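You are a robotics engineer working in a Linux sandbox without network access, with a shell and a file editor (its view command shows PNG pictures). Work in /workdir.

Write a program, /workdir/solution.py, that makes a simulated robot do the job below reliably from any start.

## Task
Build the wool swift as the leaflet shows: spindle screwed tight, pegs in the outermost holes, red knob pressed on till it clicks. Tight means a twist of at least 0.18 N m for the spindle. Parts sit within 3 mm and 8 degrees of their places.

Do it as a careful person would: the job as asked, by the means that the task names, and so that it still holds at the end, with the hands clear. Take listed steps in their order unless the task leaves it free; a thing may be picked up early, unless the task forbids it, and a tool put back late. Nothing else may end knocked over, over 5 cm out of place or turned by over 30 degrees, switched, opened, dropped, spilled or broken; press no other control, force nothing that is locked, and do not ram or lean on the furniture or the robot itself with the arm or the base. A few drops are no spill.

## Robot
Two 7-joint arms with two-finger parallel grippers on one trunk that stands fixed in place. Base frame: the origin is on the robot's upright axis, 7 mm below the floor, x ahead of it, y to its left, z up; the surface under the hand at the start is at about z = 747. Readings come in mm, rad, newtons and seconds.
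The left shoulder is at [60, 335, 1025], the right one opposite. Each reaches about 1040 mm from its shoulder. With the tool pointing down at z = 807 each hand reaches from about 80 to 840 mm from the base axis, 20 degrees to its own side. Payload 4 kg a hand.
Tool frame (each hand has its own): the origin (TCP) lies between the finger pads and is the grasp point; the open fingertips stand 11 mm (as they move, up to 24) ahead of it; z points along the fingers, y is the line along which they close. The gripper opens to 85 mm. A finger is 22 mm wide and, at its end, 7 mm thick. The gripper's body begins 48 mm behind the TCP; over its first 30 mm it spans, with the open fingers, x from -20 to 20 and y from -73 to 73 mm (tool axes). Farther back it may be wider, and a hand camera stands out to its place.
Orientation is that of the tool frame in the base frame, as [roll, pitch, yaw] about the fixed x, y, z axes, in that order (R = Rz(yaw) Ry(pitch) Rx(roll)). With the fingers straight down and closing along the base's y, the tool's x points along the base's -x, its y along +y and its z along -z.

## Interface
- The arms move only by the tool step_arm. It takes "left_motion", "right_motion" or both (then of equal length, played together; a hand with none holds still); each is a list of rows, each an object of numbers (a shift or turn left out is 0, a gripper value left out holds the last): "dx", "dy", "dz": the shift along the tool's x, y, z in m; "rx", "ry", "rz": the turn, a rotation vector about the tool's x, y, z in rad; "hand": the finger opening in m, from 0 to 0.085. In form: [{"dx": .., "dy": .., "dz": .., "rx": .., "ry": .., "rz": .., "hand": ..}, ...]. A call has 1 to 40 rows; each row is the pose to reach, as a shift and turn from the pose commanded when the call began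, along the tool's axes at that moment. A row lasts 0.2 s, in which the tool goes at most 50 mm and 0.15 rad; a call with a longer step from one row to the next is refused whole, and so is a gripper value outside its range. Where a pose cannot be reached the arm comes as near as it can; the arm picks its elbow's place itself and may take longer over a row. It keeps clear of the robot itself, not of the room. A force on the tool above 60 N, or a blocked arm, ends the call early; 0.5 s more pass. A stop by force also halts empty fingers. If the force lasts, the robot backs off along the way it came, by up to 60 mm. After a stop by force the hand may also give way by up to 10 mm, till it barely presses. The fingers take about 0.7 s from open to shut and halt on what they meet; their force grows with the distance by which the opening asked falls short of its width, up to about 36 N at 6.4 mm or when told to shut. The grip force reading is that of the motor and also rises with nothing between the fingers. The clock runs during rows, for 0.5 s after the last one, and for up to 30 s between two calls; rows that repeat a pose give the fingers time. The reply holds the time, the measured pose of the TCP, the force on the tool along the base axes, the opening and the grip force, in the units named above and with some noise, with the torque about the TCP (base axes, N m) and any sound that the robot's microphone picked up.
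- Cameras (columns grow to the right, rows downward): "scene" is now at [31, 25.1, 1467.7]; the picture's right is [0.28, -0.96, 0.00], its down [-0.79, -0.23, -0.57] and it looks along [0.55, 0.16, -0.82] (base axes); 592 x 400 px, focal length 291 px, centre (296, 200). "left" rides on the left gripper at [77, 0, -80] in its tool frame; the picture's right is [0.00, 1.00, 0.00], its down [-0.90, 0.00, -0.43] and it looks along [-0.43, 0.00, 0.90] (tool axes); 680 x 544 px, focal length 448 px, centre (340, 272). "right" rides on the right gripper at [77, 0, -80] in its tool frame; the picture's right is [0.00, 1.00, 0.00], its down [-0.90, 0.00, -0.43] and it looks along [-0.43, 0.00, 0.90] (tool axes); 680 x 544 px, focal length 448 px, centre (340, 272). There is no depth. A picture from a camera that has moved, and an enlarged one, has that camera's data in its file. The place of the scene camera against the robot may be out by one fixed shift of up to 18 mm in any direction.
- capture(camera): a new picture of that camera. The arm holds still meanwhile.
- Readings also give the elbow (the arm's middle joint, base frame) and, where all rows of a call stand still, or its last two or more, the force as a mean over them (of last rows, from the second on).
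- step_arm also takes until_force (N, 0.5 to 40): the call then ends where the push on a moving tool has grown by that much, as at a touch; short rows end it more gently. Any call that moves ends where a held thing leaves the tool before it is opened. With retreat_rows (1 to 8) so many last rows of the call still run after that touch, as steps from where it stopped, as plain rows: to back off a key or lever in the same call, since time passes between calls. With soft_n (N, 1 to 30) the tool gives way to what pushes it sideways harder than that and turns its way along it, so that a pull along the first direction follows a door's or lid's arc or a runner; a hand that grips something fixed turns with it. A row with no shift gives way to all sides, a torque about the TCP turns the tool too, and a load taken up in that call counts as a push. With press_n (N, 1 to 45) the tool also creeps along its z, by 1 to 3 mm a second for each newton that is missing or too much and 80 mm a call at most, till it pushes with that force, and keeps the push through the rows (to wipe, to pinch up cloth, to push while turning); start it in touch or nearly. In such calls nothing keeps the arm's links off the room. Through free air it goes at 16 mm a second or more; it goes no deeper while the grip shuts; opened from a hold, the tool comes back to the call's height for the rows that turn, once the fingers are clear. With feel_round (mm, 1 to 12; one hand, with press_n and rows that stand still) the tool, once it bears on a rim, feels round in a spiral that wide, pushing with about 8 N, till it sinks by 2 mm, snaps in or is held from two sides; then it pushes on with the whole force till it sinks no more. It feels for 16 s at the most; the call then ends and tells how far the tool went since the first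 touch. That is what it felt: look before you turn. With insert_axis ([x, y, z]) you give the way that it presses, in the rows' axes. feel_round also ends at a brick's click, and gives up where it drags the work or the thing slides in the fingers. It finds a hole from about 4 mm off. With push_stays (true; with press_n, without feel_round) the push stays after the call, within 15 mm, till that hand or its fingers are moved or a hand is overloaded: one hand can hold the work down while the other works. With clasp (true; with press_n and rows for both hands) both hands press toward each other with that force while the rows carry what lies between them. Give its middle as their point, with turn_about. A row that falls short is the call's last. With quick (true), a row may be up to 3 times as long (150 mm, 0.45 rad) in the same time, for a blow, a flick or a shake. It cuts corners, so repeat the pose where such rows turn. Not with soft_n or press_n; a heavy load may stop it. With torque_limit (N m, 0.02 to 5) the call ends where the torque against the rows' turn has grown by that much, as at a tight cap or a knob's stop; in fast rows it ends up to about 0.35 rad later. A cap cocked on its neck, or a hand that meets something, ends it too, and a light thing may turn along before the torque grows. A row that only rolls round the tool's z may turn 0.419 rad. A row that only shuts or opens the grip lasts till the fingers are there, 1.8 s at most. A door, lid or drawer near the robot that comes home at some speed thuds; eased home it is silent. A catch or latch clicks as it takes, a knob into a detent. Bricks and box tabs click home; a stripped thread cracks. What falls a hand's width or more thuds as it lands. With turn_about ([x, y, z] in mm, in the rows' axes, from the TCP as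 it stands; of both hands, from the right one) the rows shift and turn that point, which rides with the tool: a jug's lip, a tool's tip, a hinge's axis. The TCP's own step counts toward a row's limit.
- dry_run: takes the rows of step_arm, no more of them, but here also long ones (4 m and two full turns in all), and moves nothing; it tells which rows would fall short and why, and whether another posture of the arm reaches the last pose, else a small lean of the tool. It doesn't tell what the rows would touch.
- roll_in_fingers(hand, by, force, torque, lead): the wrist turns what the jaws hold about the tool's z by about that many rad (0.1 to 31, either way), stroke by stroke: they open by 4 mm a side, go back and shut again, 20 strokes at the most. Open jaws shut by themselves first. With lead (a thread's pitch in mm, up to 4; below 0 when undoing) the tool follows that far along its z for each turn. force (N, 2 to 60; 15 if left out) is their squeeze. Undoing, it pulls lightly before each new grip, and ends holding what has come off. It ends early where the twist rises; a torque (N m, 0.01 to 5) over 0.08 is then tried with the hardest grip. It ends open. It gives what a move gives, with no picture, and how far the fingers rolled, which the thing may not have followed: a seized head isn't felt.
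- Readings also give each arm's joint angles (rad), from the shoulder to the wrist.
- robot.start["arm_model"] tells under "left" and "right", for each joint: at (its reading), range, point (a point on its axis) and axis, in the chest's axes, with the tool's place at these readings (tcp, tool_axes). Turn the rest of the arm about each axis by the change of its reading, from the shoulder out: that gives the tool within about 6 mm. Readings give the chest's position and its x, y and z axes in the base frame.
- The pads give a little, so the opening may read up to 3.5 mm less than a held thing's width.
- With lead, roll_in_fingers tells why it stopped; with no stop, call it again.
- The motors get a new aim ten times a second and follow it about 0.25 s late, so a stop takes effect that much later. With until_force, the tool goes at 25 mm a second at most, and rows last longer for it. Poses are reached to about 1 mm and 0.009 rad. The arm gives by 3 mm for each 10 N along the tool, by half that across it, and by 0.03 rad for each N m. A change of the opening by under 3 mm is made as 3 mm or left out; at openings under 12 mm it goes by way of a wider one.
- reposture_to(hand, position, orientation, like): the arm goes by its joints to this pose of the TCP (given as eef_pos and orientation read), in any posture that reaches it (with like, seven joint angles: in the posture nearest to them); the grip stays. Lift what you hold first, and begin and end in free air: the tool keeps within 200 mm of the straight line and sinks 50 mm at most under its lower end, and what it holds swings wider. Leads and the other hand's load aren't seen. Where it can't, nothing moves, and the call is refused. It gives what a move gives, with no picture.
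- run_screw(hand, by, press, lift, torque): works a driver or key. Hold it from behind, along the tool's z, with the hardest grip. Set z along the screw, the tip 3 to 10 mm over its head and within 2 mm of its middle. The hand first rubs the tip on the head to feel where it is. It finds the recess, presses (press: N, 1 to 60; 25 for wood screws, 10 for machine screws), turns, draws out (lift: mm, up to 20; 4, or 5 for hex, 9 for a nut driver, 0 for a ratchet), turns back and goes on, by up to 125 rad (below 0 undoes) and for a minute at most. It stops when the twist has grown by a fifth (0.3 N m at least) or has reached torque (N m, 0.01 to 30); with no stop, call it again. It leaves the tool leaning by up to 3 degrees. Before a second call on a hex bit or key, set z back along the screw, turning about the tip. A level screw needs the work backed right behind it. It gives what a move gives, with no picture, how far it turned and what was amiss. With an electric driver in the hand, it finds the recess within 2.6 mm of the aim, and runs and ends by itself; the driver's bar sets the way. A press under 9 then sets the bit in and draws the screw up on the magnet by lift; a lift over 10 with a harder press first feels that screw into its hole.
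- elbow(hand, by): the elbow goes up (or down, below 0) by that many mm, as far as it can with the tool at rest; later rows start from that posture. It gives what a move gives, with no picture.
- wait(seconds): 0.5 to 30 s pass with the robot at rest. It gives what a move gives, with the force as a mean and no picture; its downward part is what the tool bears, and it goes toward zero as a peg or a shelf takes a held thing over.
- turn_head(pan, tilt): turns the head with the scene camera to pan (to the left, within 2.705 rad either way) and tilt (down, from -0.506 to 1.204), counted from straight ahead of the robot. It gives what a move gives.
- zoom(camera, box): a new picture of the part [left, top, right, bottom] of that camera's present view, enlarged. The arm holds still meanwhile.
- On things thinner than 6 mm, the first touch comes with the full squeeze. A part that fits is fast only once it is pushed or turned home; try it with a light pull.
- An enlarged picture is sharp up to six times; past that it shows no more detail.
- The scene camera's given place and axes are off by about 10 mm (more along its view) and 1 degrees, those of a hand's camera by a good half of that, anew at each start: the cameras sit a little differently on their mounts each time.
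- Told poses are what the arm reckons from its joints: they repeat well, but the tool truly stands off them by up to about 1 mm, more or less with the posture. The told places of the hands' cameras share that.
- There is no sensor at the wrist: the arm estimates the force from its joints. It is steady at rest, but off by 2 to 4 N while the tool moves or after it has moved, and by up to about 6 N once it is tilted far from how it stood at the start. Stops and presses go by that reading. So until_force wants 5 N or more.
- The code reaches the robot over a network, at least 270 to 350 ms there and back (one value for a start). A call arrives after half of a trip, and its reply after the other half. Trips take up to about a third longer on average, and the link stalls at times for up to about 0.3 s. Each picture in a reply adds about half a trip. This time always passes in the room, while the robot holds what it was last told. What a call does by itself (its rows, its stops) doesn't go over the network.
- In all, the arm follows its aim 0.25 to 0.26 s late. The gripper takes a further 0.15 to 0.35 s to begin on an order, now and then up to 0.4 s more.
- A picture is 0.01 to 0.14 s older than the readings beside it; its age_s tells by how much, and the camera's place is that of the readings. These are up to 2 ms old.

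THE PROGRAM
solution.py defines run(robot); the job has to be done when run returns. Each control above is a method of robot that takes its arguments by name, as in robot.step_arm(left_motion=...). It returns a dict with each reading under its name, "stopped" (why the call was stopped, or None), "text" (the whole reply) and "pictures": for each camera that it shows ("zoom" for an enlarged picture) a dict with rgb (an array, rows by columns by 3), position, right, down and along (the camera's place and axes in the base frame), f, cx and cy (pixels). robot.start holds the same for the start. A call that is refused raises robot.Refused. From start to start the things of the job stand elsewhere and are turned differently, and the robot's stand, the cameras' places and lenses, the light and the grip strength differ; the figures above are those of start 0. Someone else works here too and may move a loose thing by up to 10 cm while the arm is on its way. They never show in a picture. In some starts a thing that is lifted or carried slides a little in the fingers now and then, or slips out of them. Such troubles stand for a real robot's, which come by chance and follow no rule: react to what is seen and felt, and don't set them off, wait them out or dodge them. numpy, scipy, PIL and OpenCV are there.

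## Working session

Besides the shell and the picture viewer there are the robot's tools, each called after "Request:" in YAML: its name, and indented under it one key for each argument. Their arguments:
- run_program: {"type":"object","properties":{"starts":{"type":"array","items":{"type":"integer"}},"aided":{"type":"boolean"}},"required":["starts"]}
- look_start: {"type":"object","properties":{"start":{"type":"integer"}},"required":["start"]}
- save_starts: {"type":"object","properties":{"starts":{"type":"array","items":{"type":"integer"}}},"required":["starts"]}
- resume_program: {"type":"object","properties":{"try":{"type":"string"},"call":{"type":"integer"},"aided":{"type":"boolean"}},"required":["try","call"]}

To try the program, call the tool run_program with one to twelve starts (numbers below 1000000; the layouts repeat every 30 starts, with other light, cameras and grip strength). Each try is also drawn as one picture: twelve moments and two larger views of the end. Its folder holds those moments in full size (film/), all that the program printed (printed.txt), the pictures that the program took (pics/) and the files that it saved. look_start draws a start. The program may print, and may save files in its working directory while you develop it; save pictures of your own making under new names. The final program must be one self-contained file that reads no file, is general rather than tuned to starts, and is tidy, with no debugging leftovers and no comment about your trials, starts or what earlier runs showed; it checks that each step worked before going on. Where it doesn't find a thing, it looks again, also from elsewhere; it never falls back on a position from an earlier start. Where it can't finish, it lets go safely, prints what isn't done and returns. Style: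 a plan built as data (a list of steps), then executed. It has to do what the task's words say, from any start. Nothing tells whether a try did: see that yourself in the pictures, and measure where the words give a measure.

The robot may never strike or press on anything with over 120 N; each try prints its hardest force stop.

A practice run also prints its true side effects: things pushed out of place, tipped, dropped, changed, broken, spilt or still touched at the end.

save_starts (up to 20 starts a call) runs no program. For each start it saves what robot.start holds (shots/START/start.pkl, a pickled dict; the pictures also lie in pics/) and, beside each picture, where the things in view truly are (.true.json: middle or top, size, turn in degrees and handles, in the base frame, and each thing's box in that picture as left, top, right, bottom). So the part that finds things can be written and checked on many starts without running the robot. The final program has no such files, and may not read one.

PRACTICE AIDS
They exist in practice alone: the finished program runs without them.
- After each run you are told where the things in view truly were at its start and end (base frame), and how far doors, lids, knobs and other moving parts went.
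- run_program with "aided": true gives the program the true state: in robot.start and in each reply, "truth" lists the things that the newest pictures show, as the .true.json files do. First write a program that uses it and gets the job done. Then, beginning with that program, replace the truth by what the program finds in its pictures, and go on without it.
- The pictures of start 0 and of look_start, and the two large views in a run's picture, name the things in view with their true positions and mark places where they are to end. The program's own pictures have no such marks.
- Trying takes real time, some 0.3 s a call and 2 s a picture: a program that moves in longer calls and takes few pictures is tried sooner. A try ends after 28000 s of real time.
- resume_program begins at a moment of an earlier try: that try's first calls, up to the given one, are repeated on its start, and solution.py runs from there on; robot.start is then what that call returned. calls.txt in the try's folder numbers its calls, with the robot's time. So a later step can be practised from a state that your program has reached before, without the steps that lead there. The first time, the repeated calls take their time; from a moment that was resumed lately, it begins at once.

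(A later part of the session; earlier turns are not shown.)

```bash
cd /workdir && cat src/d_hand.py src/e_bench.py
```

```text
# ---------------------------------------------------------------- a hand

UPPER_LINK, FORE_LINK, WRIST_LINK = 421.0, 314.0, 309.5
PALM_AND_CAMERA = np.array([[(-40, -42, -150), (40, 42, -68)], [(40, -16, -125), (100, 16, -74)],
                            [(-48, -48, -155), (78, 48, -116)], [(-50, -55, -360), (50, 55, -150)]], float)


def fingertip(gap):
    """How far the fingertips stand ahead of the tool's origin at this opening."""
    return np.sqrt(57 ** 2 - (gap / 2 - 5.9) ** 2) - 32.7


def finger_boxes(gap):
    y, tip = gap / 2, fingertip(gap)
    one = np.array([[(-11, y, tip - 38), (11, y + 8, tip)],
                    [(-8, y, tip - 38), (8, y + 16, tip - 3)],
                    [(-20, y, tip - 58), (20, y + 31, tip - 36)],
                    [(-20, y, -90), (20, max(y + 31, 62), tip - 56)]])
    return np.vstack([one, np.sort(one * (1, -1, 1), axis=1)])


def row(move):
    return dict(zip(("dx", "dy", "dz", "rx", "ry", "rz"), map(float, np.r_[move.p / 1000, turn_vector(move.R)])))


class Hand:
    """One arm with its gripper and camera."""

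    def __init__(self, robot, side):
        self.robot, self.side, self.sign = robot, side, 1 if side == "left" else -1
        self.shoulder = np.array([60.0, 335 * self.sign, 1025])
        self.load = None            # the part it carries
        self.is_shut = False
        self.partner = None         # the other hand
        self.mounts, self.table_tints = [], []
        self.call("wait", seconds=0.5)
        self.mount = self.told_mount = self.pose.inv @ self.picture().eye

    holds_work = property(lambda self: self.is_shut and not self.load)

    def call(self, control, **arguments):
        try:
            reply = getattr(self.robot, control)(**arguments)
        except self.robot.Refused as refusal:
            raise Trouble(f"{control} was refused: {refusal}")
        angles, position, self.gap, joints, self.elbow = (
            reply[f"{self.side}_{name}"] for name in ("orientation", "eef_pos", "finger_gap", "joint angles", "elbow"))
        self.pose = Pose(Rotation.from_euler("xyz", angles).as_matrix(), position)
        self.twist = -self.sign * np.degrees(joints[6])
        return reply

    def picture(self):
        return View(self.robot.capture(camera=self.side)["pictures"][self.side])

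    def look(self):
        """A new view. The first few with open fingers also tell how the camera really sits on the hand."""
        view = self.picture()
        self.pose = view.eye @ self.told_mount.inv
        view.eye = self.pose @ self.mount
        if len(self.table_tints) < 5:
            self.table_tints.append(view.greenest_tint())
        view.table_tint = np.median(self.table_tints, 0)
        if len(self.mounts) < 7 and self.gap > 84.5:
            match = tool_in_picture(view, self.pose)
            if match.support > 0.75:
                error = self.told_mount.inv @ match.pose.inv @ view.eye
                self.mounts.append(np.r_[error.p, turn_vector(error.R)])
                self.mount = self.told_mount.nudged(np.median(self.mounts, 0))
                view.eye = self.pose @ self.mount
        view.covers = [Cover(self.pose, grown(finger_boxes(self.gap), 1))]
        return view

    def wrist_and_elbow(self, pose):
        """Where they are at this pose of the tool, with the elbow up."""
        wrist = pose.p - WRIST_LINK * pose.z
        stretch, along = norm(wrist - self.shoulder), unit(wrist - self.shoulder)
        share = np.clip((stretch ** 2 + UPPER_LINK ** 2 - FORE_LINK ** 2) / (2 * stretch), -UPPER_LINK, UPPER_LINK)
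        upward = unit(UP - along[2] * along)
        return wrist, self.shoulder + share * along + np.sqrt(UPPER_LINK ** 2 - share ** 2) * upward

    def posture(self, pose):
        """The arm's stretch from shoulder to wrist, and the wrist's bend and twist."""
        wrist, elbow = self.wrist_and_elbow(pose)
        return norm(wrist - self.shoulder), angle_between(wrist - elbow, pose.z), bearing((wrist - elbow) @ pose.R)

    def bones(self, pose):
        """Points along the middle of the arm, from the palm to the shoulder."""
        chain = np.array([pose @ (25, 0, -100), *self.wrist_and_elbow(pose), self.shoulder])
        return np.linspace(chain[:-1], chain[1:], 7).reshape(-1, 3)

    def crowding(self, pose, partner_pose=None):
        """How near the arm comes to the other one, where that holds the work; 1 is too near."""
        if not (partner_pose or self.partner.holds_work):
            return 0.0
        return 155 / norm(self.bones(pose)[:, None] - self.partner.bones(partner_pose or self.partner.pose)).min()

    def reaches(self, pose):
        stretch, bend, _ = self.posture(pose)
        return 285 < stretch < 718 and bend < 110 and self.crowding(pose) < 1.05

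    def strain(self, *poses):
        """How awkward the worst of these poses is: about 0 to 3, or infinite when out of reach."""
        stretch, bend, twist = np.transpose([self.posture(pose) for pose in poses])
        shares = np.abs([(stretch - 505) / 205, bend / 105, twist / 145, list(map(self.crowding, poses))]).max(1)
        return np.sum(shares ** 4) if shares.max() < 1 else np.inf

    def clearance(self, pose, gap, points):
        """How near the hand comes to any of the points, up to 40 mm."""
        local = pose.inv @ points
        near = local[((local > (-90, -115, -400)) & (local < (140, 115, 65))).all(1)]
        return box_distance(near, np.vstack([finger_boxes(gap), PALM_AND_CAMERA])).min(initial=40)

    def way(self, a, b, step=40.0):
        """Poses from a to b, turning the way round that the wrist can go."""
        def end_twist(path):
            return abs(np.unwrap([self.twist] + [self.posture(pose)[2] for pose in [a, *path]], period=360)[-1])

        return min((blend(a, b, step, laps) for laps in (0, 1, -1)), key=end_twist)

    def follow(self, path, **options):
        """Plays the poses, one a row, up to a touch if until_force asks for one; gives the last reply."""
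        start, batch = self.pose, 40 if options else 22
        for k in range(0, len(path), batch):
            poses = path[k:k + batch]
            reply = self.call("step_arm", **{f"{self.side}_motion": [row(start.inv @ p) for p in poses]}, **options)
            start = poses[-1]
            if "out of reach" in reply["text"]:
                raise Trouble(f"the {self.side} hand fell short")
            if reply["stopped"] and "as much as was asked" not in reply["stopped"] and "press_n" not in options:
                raise Trouble(f"the {self.side} hand was stopped: {reply['stopped']}")
            if reply["stopped"]:
                break
        return reply

    def move(self, goal, step=40.0):
        self.follow(self.way(self.pose, goal, step) + [goal])

    def raise_elbow(self):
        if norm(self.elbow - self.wrist_and_elbow(self.pose)[1]) > 35:
            self.call("elbow", hand=self.side, by=200)

    def settle(self, goal, within=0.3):
        """Moves to the goal and corrects what is left over."""
        for _ in range(4):
            miss = goal.p - self.pose.p
            if norm(miss[:2]) < within and abs(miss[2]) < 1.5 and norm(turn_vector(goal.R.T @ self.pose.R)) < 0.012:
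                return
            self.move(goal, 15)

    def lower(self, height, force, step):
        """Goes straight down to that height or to a touch; gives how far short it ends."""
        for _ in range(4):
            before = self.pose.p[2]
            reply = self.follow(self.way(self.pose, self.pose.raised(height - before), step), until_force=force)
            if not reply["stopped"] or self.pose.p[2] > before - 2 or self.pose.p[2] < height + 1:
                break
        return self.pose.p[2] - height

    def press(self, force, seconds, **options):
        """Pushes straight down with that force."""
        down = list(map(float, -self.pose.R[2]))
        return self.follow([self.pose] * round(5 * seconds), press_n=force, insert_axis=down, **options)

    def grip(self, gap):
        if self.is_shut or abs(gap - self.gap) > 3:
            self.call("step_arm", **{f"{self.side}_motion": [{"hand": gap / 1000}]})
        self.is_shut = gap == 0


# ---------------------------------------------------------------- looking and moving among the parts

ROUGH_TABLE_HEIGHT = 747.0


def first(option):
    return option[0]


def cheapest(options, what):
    """The option of least cost among (cost, ...) tuples, without the cost."""
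    cost, *option = min(options, key=first, default=(np.inf,))
    if cost == np.inf:
        raise NoWay(f"there is no way to {what}")
    return option


class Bench:
    """What is known of the table and the parts, and how the hands get about without touching them."""

    def __init__(self, robot):
        self.robot = robot
        self.hands = self.left, self.right = Hand(robot, "left"), Hand(robot, "right")
        self.left.partner, self.right.partner = self.right, self.left
        self.parts = {name: Part(name, shape) for name, shape in KIT.items()}
        self.table = None
        self.head_error = Pose()

    def others(self, part):
        return [other for other in self.parts.values() if other.place and other is not part]

    def obstacles(self, part=None, above=-np.inf):
        points = np.vstack([self.table.clutter, *(other.skin for other in self.others(part))])
        return points[points[:, 2] > above]

    def covers(self, part=None, margin=1.0):
        """What may hide the part's outline: things before it, and things of its own colour behind it."""
        return [Cover(other.pose, grown(other.shape.boxes, margin),
                      np.inf if part and other.shape.tint is part.shape.tint else 1) for other in self.others(part)]

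    def is_free(self, hand, pose, points):
        """Whether the hand and its load can be at this pose with room to spare."""
        room = hand.clearance(pose, hand.gap, points)
        if hand.load:
            corners = hand.load.shape.corners
            box = np.array([(corners.min(0), corners.max(0))])
            room = box_distance((pose @ hand.load.place).inv @ points, box).min(initial=room)
        return room > 12 and hand.reaches(pose)

    def travel(self, hand, goal):
        """Goes to the goal; the other hand makes room first, unless it holds the work."""
        if not hand.partner.holds_work:
            self.park(hand.partner)
        self.fly(hand, goal)

    def fly(self, hand, goal):
        """Goes up as far as needed, across, and down to the goal."""
        points, start = self.obstacles(hand.load), hand.pose
        for height in np.arange(min(start.p[2], goal.p[2]), self.table.height + 420, 20):
            a, b = (pose.raised(max(0, height - pose.p[2])) for pose in (start, goal))
            if all(self.is_free(hand, pose, points) for pose in [a, *hand.way(a, b, 15)]):
                hand.follow(hand.way(start, a) + hand.way(a, b) + blend(b, goal, 30) + [goal])
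                hand.raise_elbow()
                return hand.settle(goal, 2)
        raise NoWay(f"there is no free way for the {hand.side} hand")

    def park(self, hand):
        rest = pointing_down((420, 500 * hand.sign, ROUGH_TABLE_HEIGHT + 290), -90 * hand.sign)
        if norm(hand.pose.p - rest.p) > 20:
            self.fly(hand, rest) if self.table else hand.move(rest)

    def view_of(self, point, distance, leans=(15, 30, 45), hands=None, dislike=lambda eye: 0):
        """A picture of the point from a hand's camera."""
        points = self.obstacles()

        def options():
            for hand, heading, lean in itertools.product(hands or self.hands, ANY_HEADING, leans):
                pose = pointing_down((0, 0, 0), heading, lean)
                pose = pose.shifted(point - pose @ hand.mount @ (0, -0.17 * distance, distance))
                cost = (hand.strain(pose) + abs(lean - leans[0]) / 30 + dislike(pose @ hand.mount) + 5 * bool(hand.load)
                        + (norm(pose.p - hand.pose.p) + abs(wrap(heading - hand.pose.heading))) / 400)
                if cost < np.inf and self.is_free(hand, pose, points):
                    yield cost, hand, pose

        hand, pose = cheapest(options(), "look there")
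        self.travel(hand, pose)
        if not hand.load:
            hand.grip(85)
        return hand.look()

    def overviews(self):
        """Enlarged pictures of the whole table from the head."""
        for hand in self.hands:
            self.park(hand)
        self.left.call("turn_head", pan=0.05, tilt=0.9)
        whole = View(self.robot.capture(camera="scene")["pictures"]["scene"])
        size = np.round(whole.size / 2)
        views = []
        for y in (0, 380, -380):
            corner = np.clip(np.round(whole.project((590, y, ROUGH_TABLE_HEIGHT)) - size / 2), 0, whole.size - size)
            box = [int(k) for k in (*corner, *(corner + size))]
            views.append(View(self.robot.zoom(camera="scene", box=box)["pictures"]["zoom"]))
        for view in views:
            view.eye, view.table_tint = self.head_error @ view.eye, views[0].greenest_tint()
        return views

    def sightings(self, part, views):
        """Spots where the head's pictures seem to show a loose part, the likeliest first."""
        matches = [match for view in views
                   for match in search(part.shape, view, self.table, self.table.bounds, self.covers(part))]
        spots = []
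        for match in sorted(matches, key=lambda match: -match.support):
            spot = match.pose @ part.shape.middle
            if match.support > 0.4 and all(norm(spot - other) > 40 for other in spots):
                spots.append(spot)
        return spots[:4]

    def check(self, part, view, slack=None, frame=None, needed=STILL_THERE, moves=None):
        """Whether the view shows the part where it should be, or else clearly after one of the moves;
        if so, its place is brought up to date."""
        shape, covers = part.shape, self.covers(part)
        guess = part.pose if part.carrier else self.table.settled(shape, part.pose)
        if slack is None and not shape.is_round:
            slack = (4, 4, 0.5, 0, 0, 4)
        elif slack is None and guess.tilt > 30:
            slack = (3, 3, 0.5, 4, 0, 8)
        elif slack is None and shape is PEG:
            # It may lean in its hole, and its lower half mirrors the block too well to be seen.
            slack, frame = (1, 1, 0.5, 5, 5, 0), Pose(p=(0, 0, 8))
            covers.append(Cover(guess, np.array([[(-60, -60, 49), (60, 60, 50)]])))
        slack = np.array(slack or (3, 3, 0.5, 0, 0, 0))
        match = fit(shape, guess, [view], 0.4 * slack, covers, frame)
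        if match.support < 0.85:
            moves = moves or [Pose(p=shift) for shift in nearby(slack)]
            moved = best_match(fit(shape, guess @ move, [view], slack, covers, frame) for move in moves)
            if moved.support > max(FOUND, match.support + 0.12):
                match = moved
        if match.support >= needed:
            part.put(match.pose, part.carrier)
        return match.support >= needed

    def examine(self, part, point):
        """Whether close looks from two sides find the part at or near the point."""
        shape, covers = part.shape, self.covers(part)
        distance = 280 if shape.is_round else 350
        view = self.view_of(point, distance)
        if part.place and self.check(part, view, needed=0.85):
            return True
        sightings = [m.pose for m in search(shape, view, self.table, (point - 320, point + 320), covers)[:4]]
        if sightings and norm((sightings[0] @ shape.middle - point)[:2]) > 60:
            point = sightings[0] @ shape.middle
        elif not (sightings or part.place):
            return False
        views = [view, self.view_of(point, distance, dislike=lambda eye: abs(norm(eye.p - view.eye.p) - 150) / 30)]
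        match = triangulate(shape, sightings, views, covers)
        if part.place:
            # It may have dropped straight down, into a hole or onto a pin.
            drops = np.arange(0, part.pose.p[2] - self.table.height, 10)
            match = best_match([match, *(fit(shape, part.pose.raised(-drop), views, (4,) * 6, covers) for drop in drops)])
        if match.support >= FOUND:
            part.put(match.pose)
        return match.support >= FOUND

    def find(self, part, views=None):
        """Looks for a part where it was, then from the head, then all over the table from close by."""
        def spots():
            if part.place:
                yield np.r_[part.middle[:2], self.table.height + 20]
            yield from self.sightings(part, views or self.overviews())
            grid = np.array([(x, y, self.table.height) for y in range(-500, 700, 220) for x in (350, 550, 750)])
            yield from grid[self.table.bears(grid)]

        for spot in spots():
            with suppress(NoWay):
                if self.examine(part, spot):
                    return spot
        raise Trouble(f"the {part.name} is nowhere to be seen")

    def survey(self):
        """Finds the table and the parts, and puts the head's camera right by what the hands see."""
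        views = self.overviews()
        self.table = Table(views, ROUGH_TABLE_HEIGHT)
        for hand in self.hands:
            for x in (480, 540):
                self.view_of(np.array([x, 100 * hand.sign, self.table.height]), 350, (30, 15), [hand])
        large = [part for part in self.parts.values() if not part.shape.is_round]
        spots = np.array([self.find(part, views) for part in large])
        middles = np.array([part.middle for part in large])
        self.head_error = Pose(p=np.median(middles - spots, 0)) @ self.head_error
        self.table.height = np.median([part.pose.p[2] for part in large])
        for name, place in PLACES_ON_BLOCK.items():
            self.parts[name].place, self.parts[name].carrier = Pose(p=place), self.parts["block"]
        self.check_block(either_way=True)
        views = self.overviews()
        self.find(self.parts["spindle"], views)
        self.table = Table(views, self.table.height, self.covers(margin=22))

    def check_block(self, either_way=False):
        """Looks at what stands on the block, which also tells which way round that lies."""
        block = self.parts["block"]
        riders = [part for part in self.parts.values() if part.carrier is block]
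        view = self.view_of(block.middle, 330)
        self.check(block, view)
        if either_way:
            ways = block.pose, block.pose.spun(180)
            block.put(max(ways, key=lambda pose: sum(
                fit(part.shape, pose @ part.place, [view], (3, 3, 1, 1, 1, 0)).support for part in riders)))
        for part in [part for part in riders if not self.check(part, view)]:
            if not self.check(part, self.view_of(part.middle, 280, dislike=lambda eye: eye.z @ view.eye.z * 5)):
                part.put(part.pose)
                self.find(part)
```

```bash
cd /workdir && cat src/f_handling.py
```

```text
# ---------------------------------------------------------------- picking and placing

def grips(shape, pose):
    """The ways to take hold of a part that lies so: (cost, the tool's pose in the part's frame)."""
    height, width, bite = shape.pinch
    floor, tip = (pose @ shape.corners)[:, 2].min(), fingertip(width)
    if not shape.is_round:
        ways = [((back - 35) / 40 + lean / 30, back, heading, lean)
                for back in (35, 55, 75) for heading in (0, 180) for lean in (0, 20, 35)]
    elif pose.tilt < 30:
        ways = [(lean / 10, 0, heading, lean) for heading in ANY_HEADING for lean in (0, 25)]
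    else:
        ways = [(abs(lean - 45) / 30, 0, heading, side * lean) for heading in range(0, 360, 90)
                for side in (1, -1) for lean in (36, 45, 54, 70, 90, 110, 135)]
    for cost, back, heading, lean in ways:
        grip = pointing_down(height * UP - back * towards(heading), heading, lean) @ Pose(p=(0, 0, bite - tip))
        tool = pose @ grip
        if tool.z[2] < -0.55 and (abs(tool.y[2]) < 0.2 or lean == 0):
            sunk = floor + 1.5 + 4.3 - (tool @ [(6.7, 0, tip - 4.3), (-6.7, 0, tip - 4.3)])[:, 2].min()
            yield cost + 2 * max(0, -tool.x[2] - 0.3), grip @ Pose(p=(0, 0, max(0, sunk) / tool.z[2]))


class Handler(Bench):
    """Takes parts up and puts them down."""

    def access(self, hand, tool, width, points):
        """What it costs to come straight down to this pose round something so wide, and the opening to use."""
        strain = hand.strain(tool, tool.raised(60))
        if strain == np.inf or (tool @ box_corners(PALM_AND_CAMERA))[:, 2].min() < self.table.height + 6:
            return np.inf, None
        options = []
        for play in (22, 14, 8):
            room = min(hand.clearance(tool.raised(lift), width + play, points) for lift in (0, 25, 60))
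            options.append((strain + 8 / play + (12 / room if room > 2.5 else np.inf), width + play))
        return min(options)

    def points_about(self, part, pose):
        """The obstacles that stand higher than the part's underside at this pose."""
        return self.obstacles(part, above=(pose @ part.shape.corners)[:, 2].min() + 4)

    def best_goal(self, hand, part, grip, goals):
        """The cost and the number of the goal that suits this grip best."""
        strains = [hand.strain(goal @ grip) for goal in goals]
        best = np.inf, 0
        for k in np.argsort(strains):
            if strains[k] + 0.8 >= best[0]:
                break
            points = self.points_about(part, goals[k])
            best = min(best, (self.access(hand, goals[k] @ grip, part.shape.pinch[1], points)[0], k))
        return best

    def transfers(self, part, pose, goals, hands):
        """The ways to take a part from this pose to one of the goals: (cost, hand, grip, opening)."""
        points = self.points_about(part, pose)
        picks = []
        for (cost, grip), hand in itertools.product(grips(part.shape, pose), hands):
            effort, gap = self.access(hand, pose @ grip, part.shape.pinch[1], points)
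            picks.append((cost + effort, hand, grip, gap))
        best = np.inf
        for cost, hand, grip, gap in sorted(picks, key=first):
            if cost + 1 >= best:
                break
            cost += self.best_goal(hand, part, grip, goals)[0]
            best = min(best, cost)
            yield cost, hand, grip, gap

    def close_on(self, hand, tool, width):
        """Comes straight down to the pose and shuts the fingers on something so wide."""
        hand.settle(tool.raised(hand.pose.p[2] - tool.p[2]), 0.6)
        if hand.lower(tool.p[2], 8, 4) > 3:
            raise Trouble(f"the {hand.side} fingers met something on their way down")
        hand.settle(tool, 0.5)
        hand.grip(0)
        if not -4 < hand.gap - width < 5:
            raise Trouble(f"the {hand.side} fingers did not close on the part")

    def pick(self, part, goals, hands):
        """Takes a part up so that it can be put at one of the goals; gives the hand."""
        hand, grip, gap = cheapest(self.transfers(part, part.pose, goals, hands), f"take the {part.name}")
        self.travel(hand, (part.pose @ grip).raised(70))
        hand.grip(85 if part.shape is not PEG else gap)
        if not self.check(part, hand.look()):
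            raise Trouble(f"the {part.name} is not where it was")
        tool = part.pose @ grip
        effort, gap = self.access(hand, tool, part.shape.pinch[1], self.points_about(part, part.pose))
        if effort == np.inf:
            raise Trouble(f"the {part.name} cannot be taken as planned")
        hand.grip(gap)
        self.close_on(hand, tool, part.shape.pinch[1])
        hand.load, part.place, part.carrier = part, grip.inv, hand
        hand.move(hand.pose.shifted(30 * (part.pose.z if part.pose.tilt < 30 else UP)), 8)
        return hand

    def check_load(self, hand, view):
        """Whether it is seen how the load sits in the fingers, in which it may have slid or swung."""
        part = hand.load
        if hand.gap < part.shape.pinch[1] - 8:
            raise Trouble(f"the {part.name} has left the fingers")
        pinch = part.place.inv @ Pose(p=(0, 0, 12))
        along = UP if part.shape.is_round else towards(0)
        across, length = np.cross(along, pinch.y), part.shape.size @ along
        slides = sorted(np.arange(-(length // 21), length // 21 + 1) * 7, key=abs)
        moves = [Pose(p=side * across) @ pinch.nudged((0, 0, 0, 0, swung, 0)) @ pinch.inv @ Pose(p=slide * along)
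                 for side, swung in ((0, 0), (5, 0), (-5, 0), (0, 0.15), (0, -0.15)) for slide in slides]
        return self.check(part, view, (3, 0.3, 3, 0.5, 3, 0.5), pinch, moves=moves)

    def let_go(self, hand, play=14):
        """Opens the fingers a little and lifts them off."""
        if hand.load:
            hand.load.put(hand.load.pose)
            hand.load = None
        hand.grip(min(85, hand.gap + play))
        hand.move(hand.pose.raised(75), 15)

    def lay_down(self, hand, goals):
        """Puts the load on the table at the handiest of the goals."""
        part = hand.load
        goal = goals[cheapest([self.best_goal(hand, part, part.place.inv, goals)], f"put the {part.name} down")[0]]
        self.travel(hand, (goal @ part.place.inv).raised(35))
        self.check_load(hand, hand.look())
        tool = goal @ part.place.inv
        hand.settle(tool.raised(25), 1)
        hand.lower(tool.p[2] - 0.5, 6, 2)
        self.let_go(hand)
        if not self.check(part, hand.look()):
            self.find(part)

    def free_spots(self, part):
        """Places on the table, in easy reach, with the most room about them."""
        grid = np.array([(x, y, self.table.height) for x in range(400, 700, 30) for y in range(-360, 361, 30)])
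        grid = grid[self.table.bears(grid, 90)]
        room = KDTree(self.obstacles(part)[:, :2]).query(grid[:, :2])[0]
        for _ in range(4):
            spot = grid[np.argmax(room)]
            room[norm(grid - spot) < 100] = 0
            yield spot

    def resting_places(self, part):
        rest = part.shape.resting(90 if 90 in part.shape.rests else 0)
        return [level(spot, heading) @ rest for spot in self.free_spots(part) for heading in range(0, 360, 45)]

    def take(self, part, goals, hands):
        """Gets a part into a hand, ready for one of the goals; one that lies awkwardly is first laid down anew."""
        hand = part.carrier if part.carrier in self.hands else None
        if hand and self.best_goal(hand, part, part.place.inv, goals)[0] < np.inf:
            return hand
        if not hand:
            with suppress(NoWay):
                return self.pick(part, goals, hands)
        stops = self.resting_places(part)
        costs = [min((way[0] for way in self.transfers(part, stop, goals, hands)), default=np.inf) for stop in stops]
        stops = [stop for stop, cost in zip(stops, costs) if cost < min(costs) + 1]
        self.lay_down(hand or self.pick(part, stops, [h for h in self.hands if not h.is_shut]), stops)
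        return self.pick(part, goals, hands)

    def push_down(self, hand, point, force):
        """Presses on a point with the shut fingertips; gives what was heard."""
        points = self.obstacles(above=point[2] + 4)
        tools = [pointing_down(point + fingertip(0) * UP, heading) for heading in ANY_HEADING]
        tool, = cheapest([(hand.strain(tool) + 12 / max(hand.clearance(tool, 0, points), 0.1), tool) for tool in tools],
                         "press there")
        self.travel(hand, tool.raised(25))
        hand.grip(0)
        hand.settle(tool.raised(10), 0.6)
        hand.lower(tool.p[2] - 1, 6, 1.5)
        reply = hand.press(force, 3)
        hand.move(tool.raised(40), 8)
        hand.grip(85)
        return str(reply.get("heard", ""))
```

```bash
cd /workdir && cat src/g_build.py; cat dev/suffix.py dev/mk.sh dev/tr.sh dev/ed.py dev/lib.py
```

```text
# ---------------------------------------------------------------- building

SWEEP = 250.0           # room that the turning arms need
HOLD_RADIUS = 140.0     # where an arm is held against the push on a peg
THREAD = 4.5            # how far the spindle screws down
TIGHT = 0.3             # N m


@dataclass
class Joint:
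    """How a part sits on its carrier: how high, at which headings, and how far it goes down from the first touch."""
    carriers: list
    height: float
    headings: tuple
    depth: float
    force: float = 7.0
    offsets: tuple = (0.0,)


JOINTS = {
    "foot": Joint(["base"], 0, (90, 270), 18),
    "spindle": Joint(["base"], 9.5, ANY_HEADING, 8.5, force=6),
    "washer": Joint(["base"], 58, ANY_HEADING, 36),
    "lower arm": Joint(["base"], 67, ANY_HEADING, 27),
    "upper arm": Joint(["lower arm"], 0, (90, 270), 19),
    "knob": Joint(["lower arm"], 18.5, ANY_HEADING, 8.5),
    **dict.fromkeys(PEGS, Joint(["lower arm", "upper arm"], 2, ANY_HEADING, 14, 12, (OUTER_HOLE, -OUTER_HOLE))),
}
MATES = {"base": "foot", "lower arm": "upper arm"}


class Builder(Handler):
    """The steps of the leaflet."""

    def __init__(self, robot):
        super().__init__(robot)
        self.base, self.lower_arm = self.parts["base"], self.parts["lower arm"]

    def foot_holds(self, foot, points):
        """The ways to hold the end of a foot, leaning away from the other hand: (cost, hand, grip, opening)."""
        for hand, outward, lean in itertools.product(self.hands, (0, 180), (-30, -40, -50, 52)):
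            grip = pointing_down(112 * towards(outward) + 13 * UP, outward + 180 * (lean > 0), lean)
            grip = grip @ Pose(p=(0, 0, 5 - fingertip(30)))
            crowding = hand.crowding(foot @ grip, pointing_down(foot.p + 100 * UP, foot.heading + outward + 180))
            if hand.sign * towards(foot.heading + outward)[1] > 0.2 and crowding < 0.95:
                effort, gap = self.access(hand, foot @ grip, 30, points)
                yield effort + 2 * crowding ** 4, hand, grip, gap

    def choose_site(self):
        """Where the swift can stand on bare table and turn freely, in easy reach of both hands."""
        points = self.obstacles(self.base)
        anything = KDTree(points[:, :2])
        tall = KDTree(points[points[:, 2] > self.table.height + 55, :2])
        feet = np.array([r * towards(heading) for heading in QUARTERS for r in (0, 35, 70, 100, 130)])
        sites = []
        for x, y, heading in itertools.product(range(380, 700, 15), range(-150, 300, 15), range(0, 90, 15)):
            site = level((x, y, self.table.height), heading)
            if self.table.bears(site @ feet, 20).all():
                room, sweep = anything.query((site @ feet)[:, :2])[0].min(), tall.query((x, y))[0]
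                cost = (norm(np.array([x - 520, y - 60]) / 150) ** 2 + (max(0, 75 - room) / 25) ** 3
                        + (max(0, SWEEP + 30 - sweep) / 25) ** 3 + (not self.table.bears(site @ feet, 40).all()))
                sites.append((cost, site))
        return cheapest([(cost + hold[0], site) for cost, site in sorted(sites, key=first)[:150] for heading in (0, 90)
                         for hold in self.foot_holds(site.spun(heading), points)], "stand the swift")[0]

    def lay_base(self):
        site = self.choose_site()
        goals = [site.spun(heading) for heading in QUARTERS]
        self.lay_down(self.take(self.base, goals, self.hands), goals)
        if norm(self.base.pose.p - site.p) > 12:
            raise Trouble("the base did not stay where it was put")

    def check_bars(self, bars, view, needed=STILL_THERE):
        """Looks for a bar of the swift, or for two crossed ones; as they have some play, each is seen by itself."""
        for bar in bars:
            slack = (4 if len(bars) == 1 else 0, 4, 1, 0, 2 if "arm" in bar.name else 0, 4)
            if not self.check(bar, view, slack, needed=needed):
                return False
            if bar.name in MATES.values():
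                bar.carrier.place, bar.place = bar.carrier.place @ Pose(p=bar.place.p), Pose(bar.place.R)
        return True

    def check_seat(self, seat, view, needed=STILL_THERE):
        mate = self.parts.get(MATES.get(seat.carrier.name))
        is_hub = seat.shape is not PEG and mate.carrier is seat.carrier
        return self.check_bars([seat.carrier, mate] if is_hub else [seat.carrier], view, needed)

    def seats(self, name):
        """The places where a part belongs, each as a part that sits there."""
        joint = JOINTS[name]
        return [Part(name, KIT[name], level((offset, 0, joint.height), heading), self.parts[carrier])
                for carrier in joint.carriers for offset in joint.offsets for heading in joint.headings]

    def misfit(self, part):
        """How far a part is off the nearest of its seats, sideways and upwards, and that seat."""
        marks = [(0, 0, 0), (0, 0, 25) if part.shape.is_round else (25, 0, 0)]
        return min(((norm(off[:, :2]).mean(), off[0, 2], seat) for seat in self.seats(part.name)
                    for off in [seat.pose.inv @ part.pose @ marks - marks]), key=first)

    def is_on(self, part):
        """Whether a part is on its seat, though perhaps not right down; if so, it moves with its carrier from now."""
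        aside, proud, seat = self.misfit(part)
        if part.carrier in self.hands or aside > 4 or not -8 < proud < JOINTS[part.name].depth - 3:
            return False
        part.put(part.pose, seat.carrier)
        return True

    def mount(self, name, seats=None, hands=None):
        """Takes a part to the handiest of its seats and leaves it there."""
        part, seats = self.parts[name], seats or self.seats(name)
        if not self.is_on(part):
            goals = [seat.pose for seat in seats]
            hand = self.take(part, goals, hands or self.hands)
            seat = seats[cheapest([self.best_goal(hand, part, part.place.inv, goals)], f"fit the {name}")[0]]
            self.insert(hand, seat, JOINTS[name])
            self.let_go(hand)
            part.put(seat.pose, seat.carrier)

    def insert(self, hand, seat, joint):
        """Lines the load up over its seat by eye, and lowers it there by feel."""
        part = hand.load

        def tool(lift):
            return (seat.pose @ part.place.inv).raised(lift)

        self.travel(hand, tool(joint.depth + 35) @ Pose(p=(0, 0, 0) if part.shape.is_round else (55, 45, 0)))
        view = hand.look()
        if not (self.check_load(hand, view) or part.shape.is_round):
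            raise Trouble(f"it is not clear how the {part.name} sits in the fingers")
        if not self.check_seat(seat, view):
            raise Trouble(f"the seat of the {part.name} is not where it was")
        hand.settle(tool(joint.depth + 14), 1)
        view = hand.look()
        self.check_load(hand, view)
        self.check_seat(seat, view, needed=0.8)
        hand.settle(tool(joint.depth + 5))
        hand.lower(tool(-4).p[2], joint.force, 1.5)
        if hand.pose.p[2] > tool(joint.depth - 5).p[2]:
            hand.press(joint.force + 2, 1, feel_round=4)
            hand.lower(tool(-4).p[2], joint.force, 1.5)
        if part.shape is PEG:
            hand.press(joint.force + 2, 2)
        if hand.pose.p[2] > tool(min(joint.depth - 4, 8)).p[2]:
            raise Trouble(f"the {part.name} did not go down")

    def measure(self, part, hand):
        """How far a fitted part stands proud of its seat, by a slanting look at it and its carrier."""
        _, proud, seat = self.misfit(part)
        aslant = (seat.carrier if part.shape.is_round else part).pose.heading + 45
        view = self.view_of(part.middle, 240 if part.shape is PEG else 320, (-30, -20, -10, 0), [hand],
                            lambda eye: abs(wrap(eye.heading - aslant, 90)) / 15)
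        part.put(part.pose)
        if self.check_seat(seat, view):
            part.put(level(seat.pose.p + proud * UP, part.pose.heading), seat.carrier)
            slack = (0.6, 0.6, 5, 3, 3, 0) if part.shape.is_round else (0.6, 0.6, 5, 0.5, 3, 4)
            if self.check(part, view, slack, Pose(), STILL_THERE if part.shape.is_round else 0.7):
                return self.misfit(part)[1]
        part.put(part.pose)
        raise Trouble(f"the {part.name} is not seen in its place")

    def fit_part(self, name, seats=None, hands=None):
        """Puts a part on, looks whether it is right down, and presses on it till it is."""
        self.mount(name, seats, hands)
        part = self.parts[name]
        for allowed, force in ((1.5, 12), (1.8, 22), (2.2, 35), (3, None)):
            if self.measure(part, self.right) < allowed:
                part.place = level(self.misfit(part)[2].place.p, part.place.heading)
                return
            if force:
                spot = 0 if part.shape in (PEG, FOOT) else 19
                self.push_down(self.right, part.pose @ (spot, 0, part.shape.size[2]), force)
        part.put(part.pose)
        raise Trouble(f"the {name} stands proud")

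    def hold(self, hand, bar, grip, gap):
        """Takes hold of a bar that is to stay on the swift."""
        self.travel(hand, (bar.pose @ grip).raised(90))
        hand.grip(85)
        if not self.check_bars([bar], hand.look()):
            raise Trouble(f"the {bar.name} is not where it was")
        hand.grip(gap)
        self.close_on(hand, bar.pose @ grip, bar.shape.pinch[1])

    def screw_in_spindle(self):
        """One hand holds a foot while the other turns the spindle till it is tight."""
        spindle = self.parts["spindle"]
        self.mount("spindle")
        points = self.obstacles()
        holder, grip, gap, foot = cheapest([(*hold, foot) for foot in (self.base, self.parts["foot"])
                                            for hold in self.foot_holds(foot.pose, points)], "hold the base")
        self.hold(holder, foot, grip, gap)
        driver, seat = holder.partner, self.seats("spindle")[0]
        grip, = cheapest([(driver.strain(seat.pose @ grip) + cost, grip) for cost, grip in grips(SPINDLE, seat.pose)],
                         "turn the spindle")
        self.travel(driver, (seat.pose @ grip).raised(90))
        driver.grip(85)
        if not self.check_seat(seat, driver.look()):
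            raise Trouble("the base is not where it was")
        driver.grip(60)
        self.close_on(driver, (seat.pose @ grip).raised(-1), SPINDLE.pinch[1])
        for _ in range(4):
            reply = driver.call("roll_in_fingers", hand=driver.side, by=18, force=15, torque=TIGHT, lead=1.0)
            if reply["stopped"]:
                break
        for hand in (driver, holder):
            self.let_go(hand)
        spindle.put(seat.pose.raised(-THREAD), self.base)
        if self.measure(spindle, driver) > 3 - THREAD or "rose to the torque" not in reply["text"]:
            raise Trouble("the spindle is not tight")
        spindle.put(seat.pose.raised(-THREAD), self.base)

    def fit_lower_arm(self):
        """It goes on pointing so that the upper arm can still be lifted off the table."""
        seats = self.seats("lower arm")
        waiting = KDTree(self.parts["upper arm"].skin[:, :2])
        room = [min(120, waiting.query(seat.skin[:, :2])[0].min()) for seat in seats]
        self.fit_part("lower arm", [seat for seat, gap in zip(seats, room) if gap > max(room) - 10])

    def click_on_knob(self):
        knob = self.parts["knob"]
        self.mount("knob")
        self.measure(knob, self.right)
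        if not any(self.push_down(self.right, knob.pose @ (0, 0, 22), force) for force in (35, 45)):
            raise Trouble("the knob did not click")

    def turn_arms(self, holes, empty):
        """The left hand takes the arm opposite an empty hole, brings it to its own side, midway between two feet,
        and keeps hold of it. Gives that hole."""
        hand, arms = self.left, self.lower_arm

        def options():
            points = self.obstacles(above=arms.pose.p[2])
            for hole, end, flip in itertools.product(holes, self.base.pose.heading + 45 + QUARTERS, (0, 180)):
                grip = pointing_down((-HOLD_RADIUS * np.sign(hole.place.p[0]), 0, fingertip(30) - 2), flip)
                angle, arm = wrap(end - bearing(arms.pose.p - hole.pose.p)), hole.carrier.pose
                if abs(wrap(end - 90)) < 62 and (hole in empty or abs(angle) > 45):
                    effort, gap = self.access(hand, arm @ grip, 30, points)
                    effort += hand.strain(*(arm.spun(a) @ grip for a in spaced(0, angle)))
                    yield effort + abs(angle) / 60 + 100 * (hole not in empty), hole, grip, gap, end

        for _ in range(3):
            hole, grip, gap, end = cheapest(options(), "hold an arm")
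            self.hold(hand, hole.carrier, grip, gap)
            hub, angle = level(arms.pose.p), wrap(end - bearing(arms.pose.p - hole.pose.p))
            turns = [hub.spun(a) @ hub.inv for a in np.linspace(0, angle, int(abs(angle) / 4) + 2)]
            hand.follow([each @ hand.pose for each in turns + turns[-1:]])
            arms.put(turns[-1] @ arms.pose, self.base)
            if hole in empty:
                return hole
            self.let_go(hand)
        raise Trouble("no empty hole could be brought round")

    def fit_peg(self, name):
        """The right hand pushes a peg in while the left holds the other end of that arm."""
        seats = self.seats(name)
        holes = seats[::len(ANY_HEADING)]
        taken = np.array([self.parts[other].pose.p for other in PEGS if other != name])
        hole = self.turn_arms(holes, [hole for hole in holes if norm(taken - hole.pose.p).min() > 20])
        self.fit_part(name, [seat for seat in seats if norm(seat.pose.p - hole.pose.p) < 1], [self.right])
        self.let_go(self.left)

    def free_hands(self, keep_load=False):
        """Lets go of what is only held or has slipped away, and lays down what is carried unless it is to be kept."""
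        for hand in self.hands:
            hand.call("wait", seconds=0.5)
            if hand.load and hand.gap > 3:
                hand.move(hand.pose.raised(45), 10)
        for hand in self.hands:
            if hand.is_shut and not (hand.load and hand.gap > 3):
                self.let_go(hand)
        for hand in self.hands:
            if hand.load and not keep_load:
                self.lay_down(hand, self.resting_places(hand.load))

    def stand_clear(self):
        self.free_hands()
        for hand in self.hands:
            self.park(hand)

    def take_stock(self, keep_load):
        """After trouble: frees the hands and finds everything anew, first what was lost in mid-air."""
        self.free_hands(keep_load)
        loose = [part for part in self.others(None) if not part.carrier]
        for part in sorted(loose, key=lambda part: -part.skin[:, 2].min()):
            self.find(part)
        for part in loose:
            if part.name in JOINTS:
                self.is_on(part)
        self.check_block()


PLAN = [
    ("find the parts", Builder.survey),
    ("lay the base where there is room", Builder.lay_base),
    ("cross the foot over the base", Builder.fit_part, "foot"),
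    ("screw the spindle in tight", Builder.screw_in_spindle),
    ("put the washer on", Builder.fit_part, "washer"),
    ("put the lower arm on", Builder.fit_lower_arm),
    ("cross the upper arm over it", Builder.fit_part, "upper arm"),
    ("press the knob on till it clicks", Builder.click_on_knob),
    *[(f"push {name} into an outermost hole", Builder.fit_peg, name) for name in PEGS],
    ("stand clear", Builder.stand_clear),
]
ATTEMPTS = 6


def carry_out(builder, title, step, *arguments):
    for attempt in range(ATTEMPTS):
        try:
            if attempt and step is not Builder.survey:
                builder.take_stock(keep_load=attempt % 2)
            step(builder, *arguments)
            return True
        except Trouble as trouble:
            print(f"{title}: {trouble}")
    return False


def run(robot):
    builder = Builder(robot)
    for number, entry in enumerate(PLAN):
        if not carry_out(builder, *entry):
            print("Not done:", "; ".join(title for title, *_ in PLAN[number:]))
            with suppress(Trouble):
                builder.stand_clear()
            return
    print("The swift is built.")


# ================= DEV ONLY =================
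import pickle as _pk, time as _tm, traceback as _tb, os as _os
np.set_printoptions(precision=1, suppress=True, linewidth=200)
_S = dict(n=0, t=0, k=0)
_LOG = None
def _log(*a):
    global _LOG
    _LOG = _LOG or open('trace.txt', 'w')
    print('%d %.0f' % (_S['n'], _S['t']), *a, file=_LOG, flush=True)
def _ps(p): return '%s h%.1f t%.1f' % (p.p, p.heading, min(p.tilt, 180 - p.tilt))
class _Robot:
    def __init__(s, r): s.r = r; s.start = r.start; s.Refused = r.Refused
    def __getattr__(s, name):
        def f(**kw):
            _S['n'] += 1
            rep = getattr(s.r, name)(**kw)
            _S['t'] = rep.get('time', _S['t'])
            if 'truth' in rep and name in ('capture', 'zoom'): _S['truth'] = rep['truth']
            side = 'left' if 'left_motion' in kw or kw.get('hand') == 'left' else 'right'
            if name in ('capture', 'zoom'): _S['pic'] = _S.get('pic', -1) + 1; return rep
            print(_S['n'], name, side[0], *np.round(np.degrees(rep[side + '_joint angles'])).astype(int), '|', *np.round(rep[side + '_eef_pos']).astype(int), '|', *np.round(rep[side + '_elbow']).astype(int), file=open('joints.txt', 'a'))
            ex = [l[:260] for l in rep['text'].split('\n') if not l.startswith(('time', 'left_', 'right_', 'chest', 'head', 'left joints', 'right joints'))]
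            ex = [l.replace('the force on the tool changed by as much as was asked', 'touch') for l in ex]
            o = {k: v for k, v in kw.items() if 'motion' not in k and k != 'insert_axis'}
            m = kw.get(side + '_motion', [{}])
            if o or ex or m[0].get('hand') == 0: _log('   ', name[:4], side[0], rep[side + '_eef_pos'], 'F', rep[side + '_ft_force'], 'g', rep[side + '_finger_gap'], o or '', ex or '')
            return rep
        return f
_fit0 = fit
def fit(shape, guess, view, slack, covers=(), frame=None, reach=12):
    m = _fit0(shape, guess, view, slack, covers, frame, reach)
    _S.setdefault('all', []).append(m)
    _S.setdefault('first', (guess, slack, covers, frame))
    if m.support >= _S.get('best', (Match(),))[0].support: _S['best'] = m, covers
    return m
def _wrap(cls, name, before=None, after=None):
    f = getattr(cls, name)
    def g(self, *a, **k):
        b = before(self, *a, **k) if before else None
        r = f(self, *a, **k)
        if after: after(self, b, r, *a, **k)
        return r
    setattr(cls, name, g)
def _draw(view, shape, m, covers, name):
    im = cv2.resize(np.clip((view.image ** (2 / 3))[..., ::-1], 0, 255).astype(np.uint8), None, fx=1.5, fy=1.5)
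    p, n, r = outline(shape, m.pose, view, covers)
    if len(p):
        o, c = find_edges(view, p, n, r, shape.tint, 2)
        for q, ok in zip(view.project(p), (abs(o) < 1.6) & (c > .25)):
            cv2.circle(im, tuple(np.round(((q + .5) * 1.5 - .5) * 8).astype(int)), 10, (0, 255, 0) if ok else (255, 0, 255), -1, cv2.LINE_AA, 3)
    cv2.imwrite('fit_%03d_%s.jpg' % (_S['n'], name.replace(' ', '')), im, [cv2.IMWRITE_JPEG_QUALITY, 80])
def _b_check(self, part, *a, **k): _S['all'] = []; _S.pop('best', None); _S.pop('first', None); return part.pose, part.place
def _a_check(self, b, r, part, view, *a, **k):
    m, cov = _S['best']; m = min(_S['all'], key=lambda x: norm(x.pose.p - part.pose.p)) if r else m; held = part.carrier in self.hands
    fr = part.carrier.pose if held else Pose()
    tr = ''
    T = [t for t in _S.get('truth', []) if norm(np.array(t['centre']) - m.pose @ part.shape.middle) < 30 and part.name.rstrip(' 1234').split()[-1] in t['name']]
    if T: tr = 'ERR %s' % min((m.pose @ part.shape.middle - t['centre'] for t in T), key=norm)
    _log('  see', part.name, 'HELD' if held else '', 'ok' if r else 'FAIL', '%.2f' % m.support, _ps(m.pose), 'd', (m.pose.p - b[0].p) @ fr.R, np.degrees(turn_vector(m.pose.R @ b[0].R.T)) @ fr.R, tr)
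    g, sl, cv, f0 = _S['first']; pp = lambda p: p and (p.R, p.p); cc = lambda cs: [(pp(c.pose), c.boxes, c.depth) for c in cs]
    _pk.dump(dict(n=_S['n'], step=_S.get('title'), pic=_S['pic'], name=part.name, crossed=part.shape is not KIT[part.name], held=held, eye=pp(view.eye), tint=view.table_tint, vcov=cc(view.covers), guess=pp(g), slack=sl,
                  covers=cc(cv), frame=pp(f0), truth=T, pose=pp(m.pose), support=m.support, carrier=getattr(part.carrier, 'name', None), tool=pp(view.covers[0].pose)), open('checks.pkl', 'ab'))
    if m.support < 0.8: _draw(view, part.shape, m, cov, part.name)
_wrap(Bench, 'check', _b_check, _a_check)
_wrap(Bench, 'examine', None, lambda s, b, r, part, point, *a, **k: _log(' examine', part.name, point, r, _ps(part.pose) if r else '', _true(part)))
_wrap(Handler, 'pick', lambda s, part, *a: _log(' pick', part.name), lambda s, b, r, part, *a: _log(' picked', r.side, _ps(r.pose), 'twist %.0f/%.0f' % (r.twist, r.posture(r.pose)[2])))
def _true(part):
    T = [t for t in _S.get('truth', []) if part.name.rstrip(' 1234').split()[-1] in t['name']]
    t = min(T, key=lambda t: norm(part.middle - t['centre']), default=None) if part.place else None
    return 'ERR %s yaw %.0f tilt %.0f' % (part.middle - t['centre'], t['yaw'], t['tilt']) if t else ''
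_wrap(Builder, 'insert', lambda s, hand, *a: _log(' insert', hand.load.name), lambda s, b, r, hand, *a: _log(' inserted', _ps(hand.pose), np.array(s.misfit(hand.load)[:2])))
_wrap(Builder, 'measure', None, lambda s, b, r, part, *a: _log(' MEASURE', part.name, np.array(s.misfit(part)[:2])))
_wrap(Builder, 'choose_site', None, lambda s, b, r: _log(' site', _ps(r), 'table %.1f' % s.table.height, [len(h.mounts) for h in s.hands], s.head_error.p))
_wrap(Hand, 'lower', None, lambda s, b, r, *a: _log('   short %.1f' % r))
_carry0 = carry_out
def _state(b):
    return dict(parts={k: (p.place and (p.place.R, p.place.p), getattr(p.carrier, 'name', None) or getattr(p.carrier, 'side', None)) for k, p in b.parts.items()},
                table=b.table and b.table.__dict__, head=(b.head_error.R, b.head_error.p), hands=[(h.mounts, h.table_tints, h.is_shut) for h in b.hands],
                poses=[(h.pose.R, h.pose.p, h.twist, h.gap) for h in b.hands])
def carry_out(builder, title, step, *arguments):
    _log('STEP', title, 'cpu %.0f' % _tm.process_time())
    _S['k'] += 1; _S['title'] = title
    if _S['k'] in (2,): _pk.dump(_state(builder), open('state%d.pkl' % _S['k'], 'wb'))
    def st(*a):
        try: return step(*a)
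        except Trouble as e: _log('TROUBLE', e); _pk.dump(_state(builder), open('state_trouble.pkl', 'wb')); raise
    return _carry0(builder, title, st, *arguments)
_run0 = run
def run(robot):
    try: _run0(_Robot(robot))
    except Exception: _log(_tb.format_exc()); print('CRASH', _tb.format_exc()[-100:])
    _log('END cpu %.0f' % _tm.process_time())
#!/bin/sh
cd /workdir; cat src/*.py dev/suffix.py > solution.py; [ -n "$1" ] && echo "del PLAN[$1:-1]" >> solution.py; python -c "import solution" && python dev/lint.py; wc -l solution.py
#!/bin/sh
# tr.sh RUNDIR FROMPATTERN [extra exclude]
awk "/$2/{f=1} f" /workdir/runs/$1/trace.txt | grep -v -E "elbo|wait|short${3:+|$3}" | sed -e 's/  */ /g' -e 's/\[ /[/g' -e 's/; the commanded pose now.*got//' -e "s/{'until_force': \([0-9.]*\)}/u\1/" | cut -c1-${W:-200}
import glob
def sub(old, new, files=None):
    hits = [f for f in (files or sorted(glob.glob('/workdir/src/*.py'))) if old in open(f).read()]
    assert len(hits) == 1 and open(hits[0]).read().count(old) == 1, (hits, old[:80])
    t = open(hits[0]).read().replace(old, new); open(hits[0], 'w').write(t)
def redef(name, new, files=None):
    """replace a whole def (function or method) by name; Class.name to tell apart"""
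    import ast
    hits = []
    for f in files or sorted(glob.glob('/workdir/src/*.py')):
        tree = ast.parse(open(f).read())
        for top in tree.body:
            for n in [top] + (top.body if isinstance(top, ast.ClassDef) else []):
                if isinstance(n, (ast.FunctionDef, ast.ClassDef)) and name in (n.name, getattr(top, 'name', '') + '.' + n.name):
                    hits.append((f, min([n.lineno] + [d.lineno for d in n.decorator_list]), n.end_lineno))
    assert len(hits) == 1, (name, hits)
    f, a, b = hits[0]; L = open(f).read().split('\n')
    if new: L[a - 1:b] = new.strip('\n').split('\n')
    else:
        del L[a - 1:b]
        while a >= 2 and L[a - 2] == '': del L[a - 2]; a -= 1
    open(f, 'w').write('\n'.join(L))
import sys,pickle,glob,os,json,functools
sys.path.insert(0,'/workdir/dev')
SRC=''.join(open(f).read() for f in sorted(glob.glob('/workdir/src/*.py')))
SRC=SRC.replace("    return Match(pose, (0.15","    globals()['LAST'] = dict(swell=swell[0], n=len(points), off=offsets, cl=clarity, pts=points)\n    return Match(pose, (0.15")
exec(compile(SRC,'all','exec'))
from mont import mont
np.set_printoptions(precision=2,suppress=True,linewidth=200)
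def records(pattern):
    for d in sorted(glob.glob('/workdir/runs/'+pattern)):
        if not os.path.exists(d+'/checks.pkl'): continue
        pics=sorted((f for f in glob.glob(d+'/pics/*.png') if '/000_' not in f),key=lambda f:int(os.path.basename(f).split('_')[0]))
        with open(d+'/checks.pkl','rb') as f:
            while True:
                try: r=pickle.load(f)
                except EOFError: break
                r['run']=os.path.basename(d); r['file']=pics[r['pic']] if r['pic']<len(pics) else None
                if r['file']: yield r
@functools.lru_cache(40)
def _pic(f):
    j=json.load(open(f[:-4]+'.json')); j['rgb']=cv2.imread(f)[...,::-1]; return j
P=lambda p: p and Pose(*p)
CC=lambda cs: [Cover(P(p),b,d) for p,b,d in cs]
def mkview(r):
    j=_pic(r['file']); v=View(j); v.rgb=j['rgb']; v.eye=P(r['eye']); v.table_tint=r['tint']; v.covers=CC(r['vcov']); return v
def err(r,pose):
    sh=KIT[r['name']]
    return min((pose@sh.middle-t['centre'] for t in r['truth']),key=norm,default=np.full(3,np.nan))
def draw(v,shape,pose,covers=(),im=None,k=2):
    if im is None: im=cv2.resize(v.rgb[...,::-1],None,fx=k,fy=k,interpolation=cv2.INTER_CUBIC)
    p,n,r=outline(shape,pose,v,covers)
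    if len(p):
        o,c=find_edges(v,p,n,r,shape.tint,2)
        for q,ok in zip(v.project(p),(abs(o)<1.6)&(c>.25)):
            cv2.circle(im,tuple(np.round(((q+.5)*k-.5)*8).astype(int)),8,(0,255,0) if ok else (255,0,255),-1,cv2.LINE_AA,3)
    return im
def crop(im,v,p,w=400,h=None,k=2):
    c=(v.project(np.array(p))+.5)*k
    return cv2.getRectSubPix(im,(w,h or w),tuple(map(float,np.round(c)+.5)))
def label(im,t): cv2.putText(im,t,(3,14),0,.5,(0,255,255),1,cv2.LINE_AA); return im
def tile(ims,cols,out='/workdir/tmp/m.png'):
    ims=ims+[0*ims[0]]*(-len(ims)%cols)
    cv2.imwrite(out,np.vstack([np.hstack(ims[i:i+cols]) for i in range(0,len(ims),cols)]))
```

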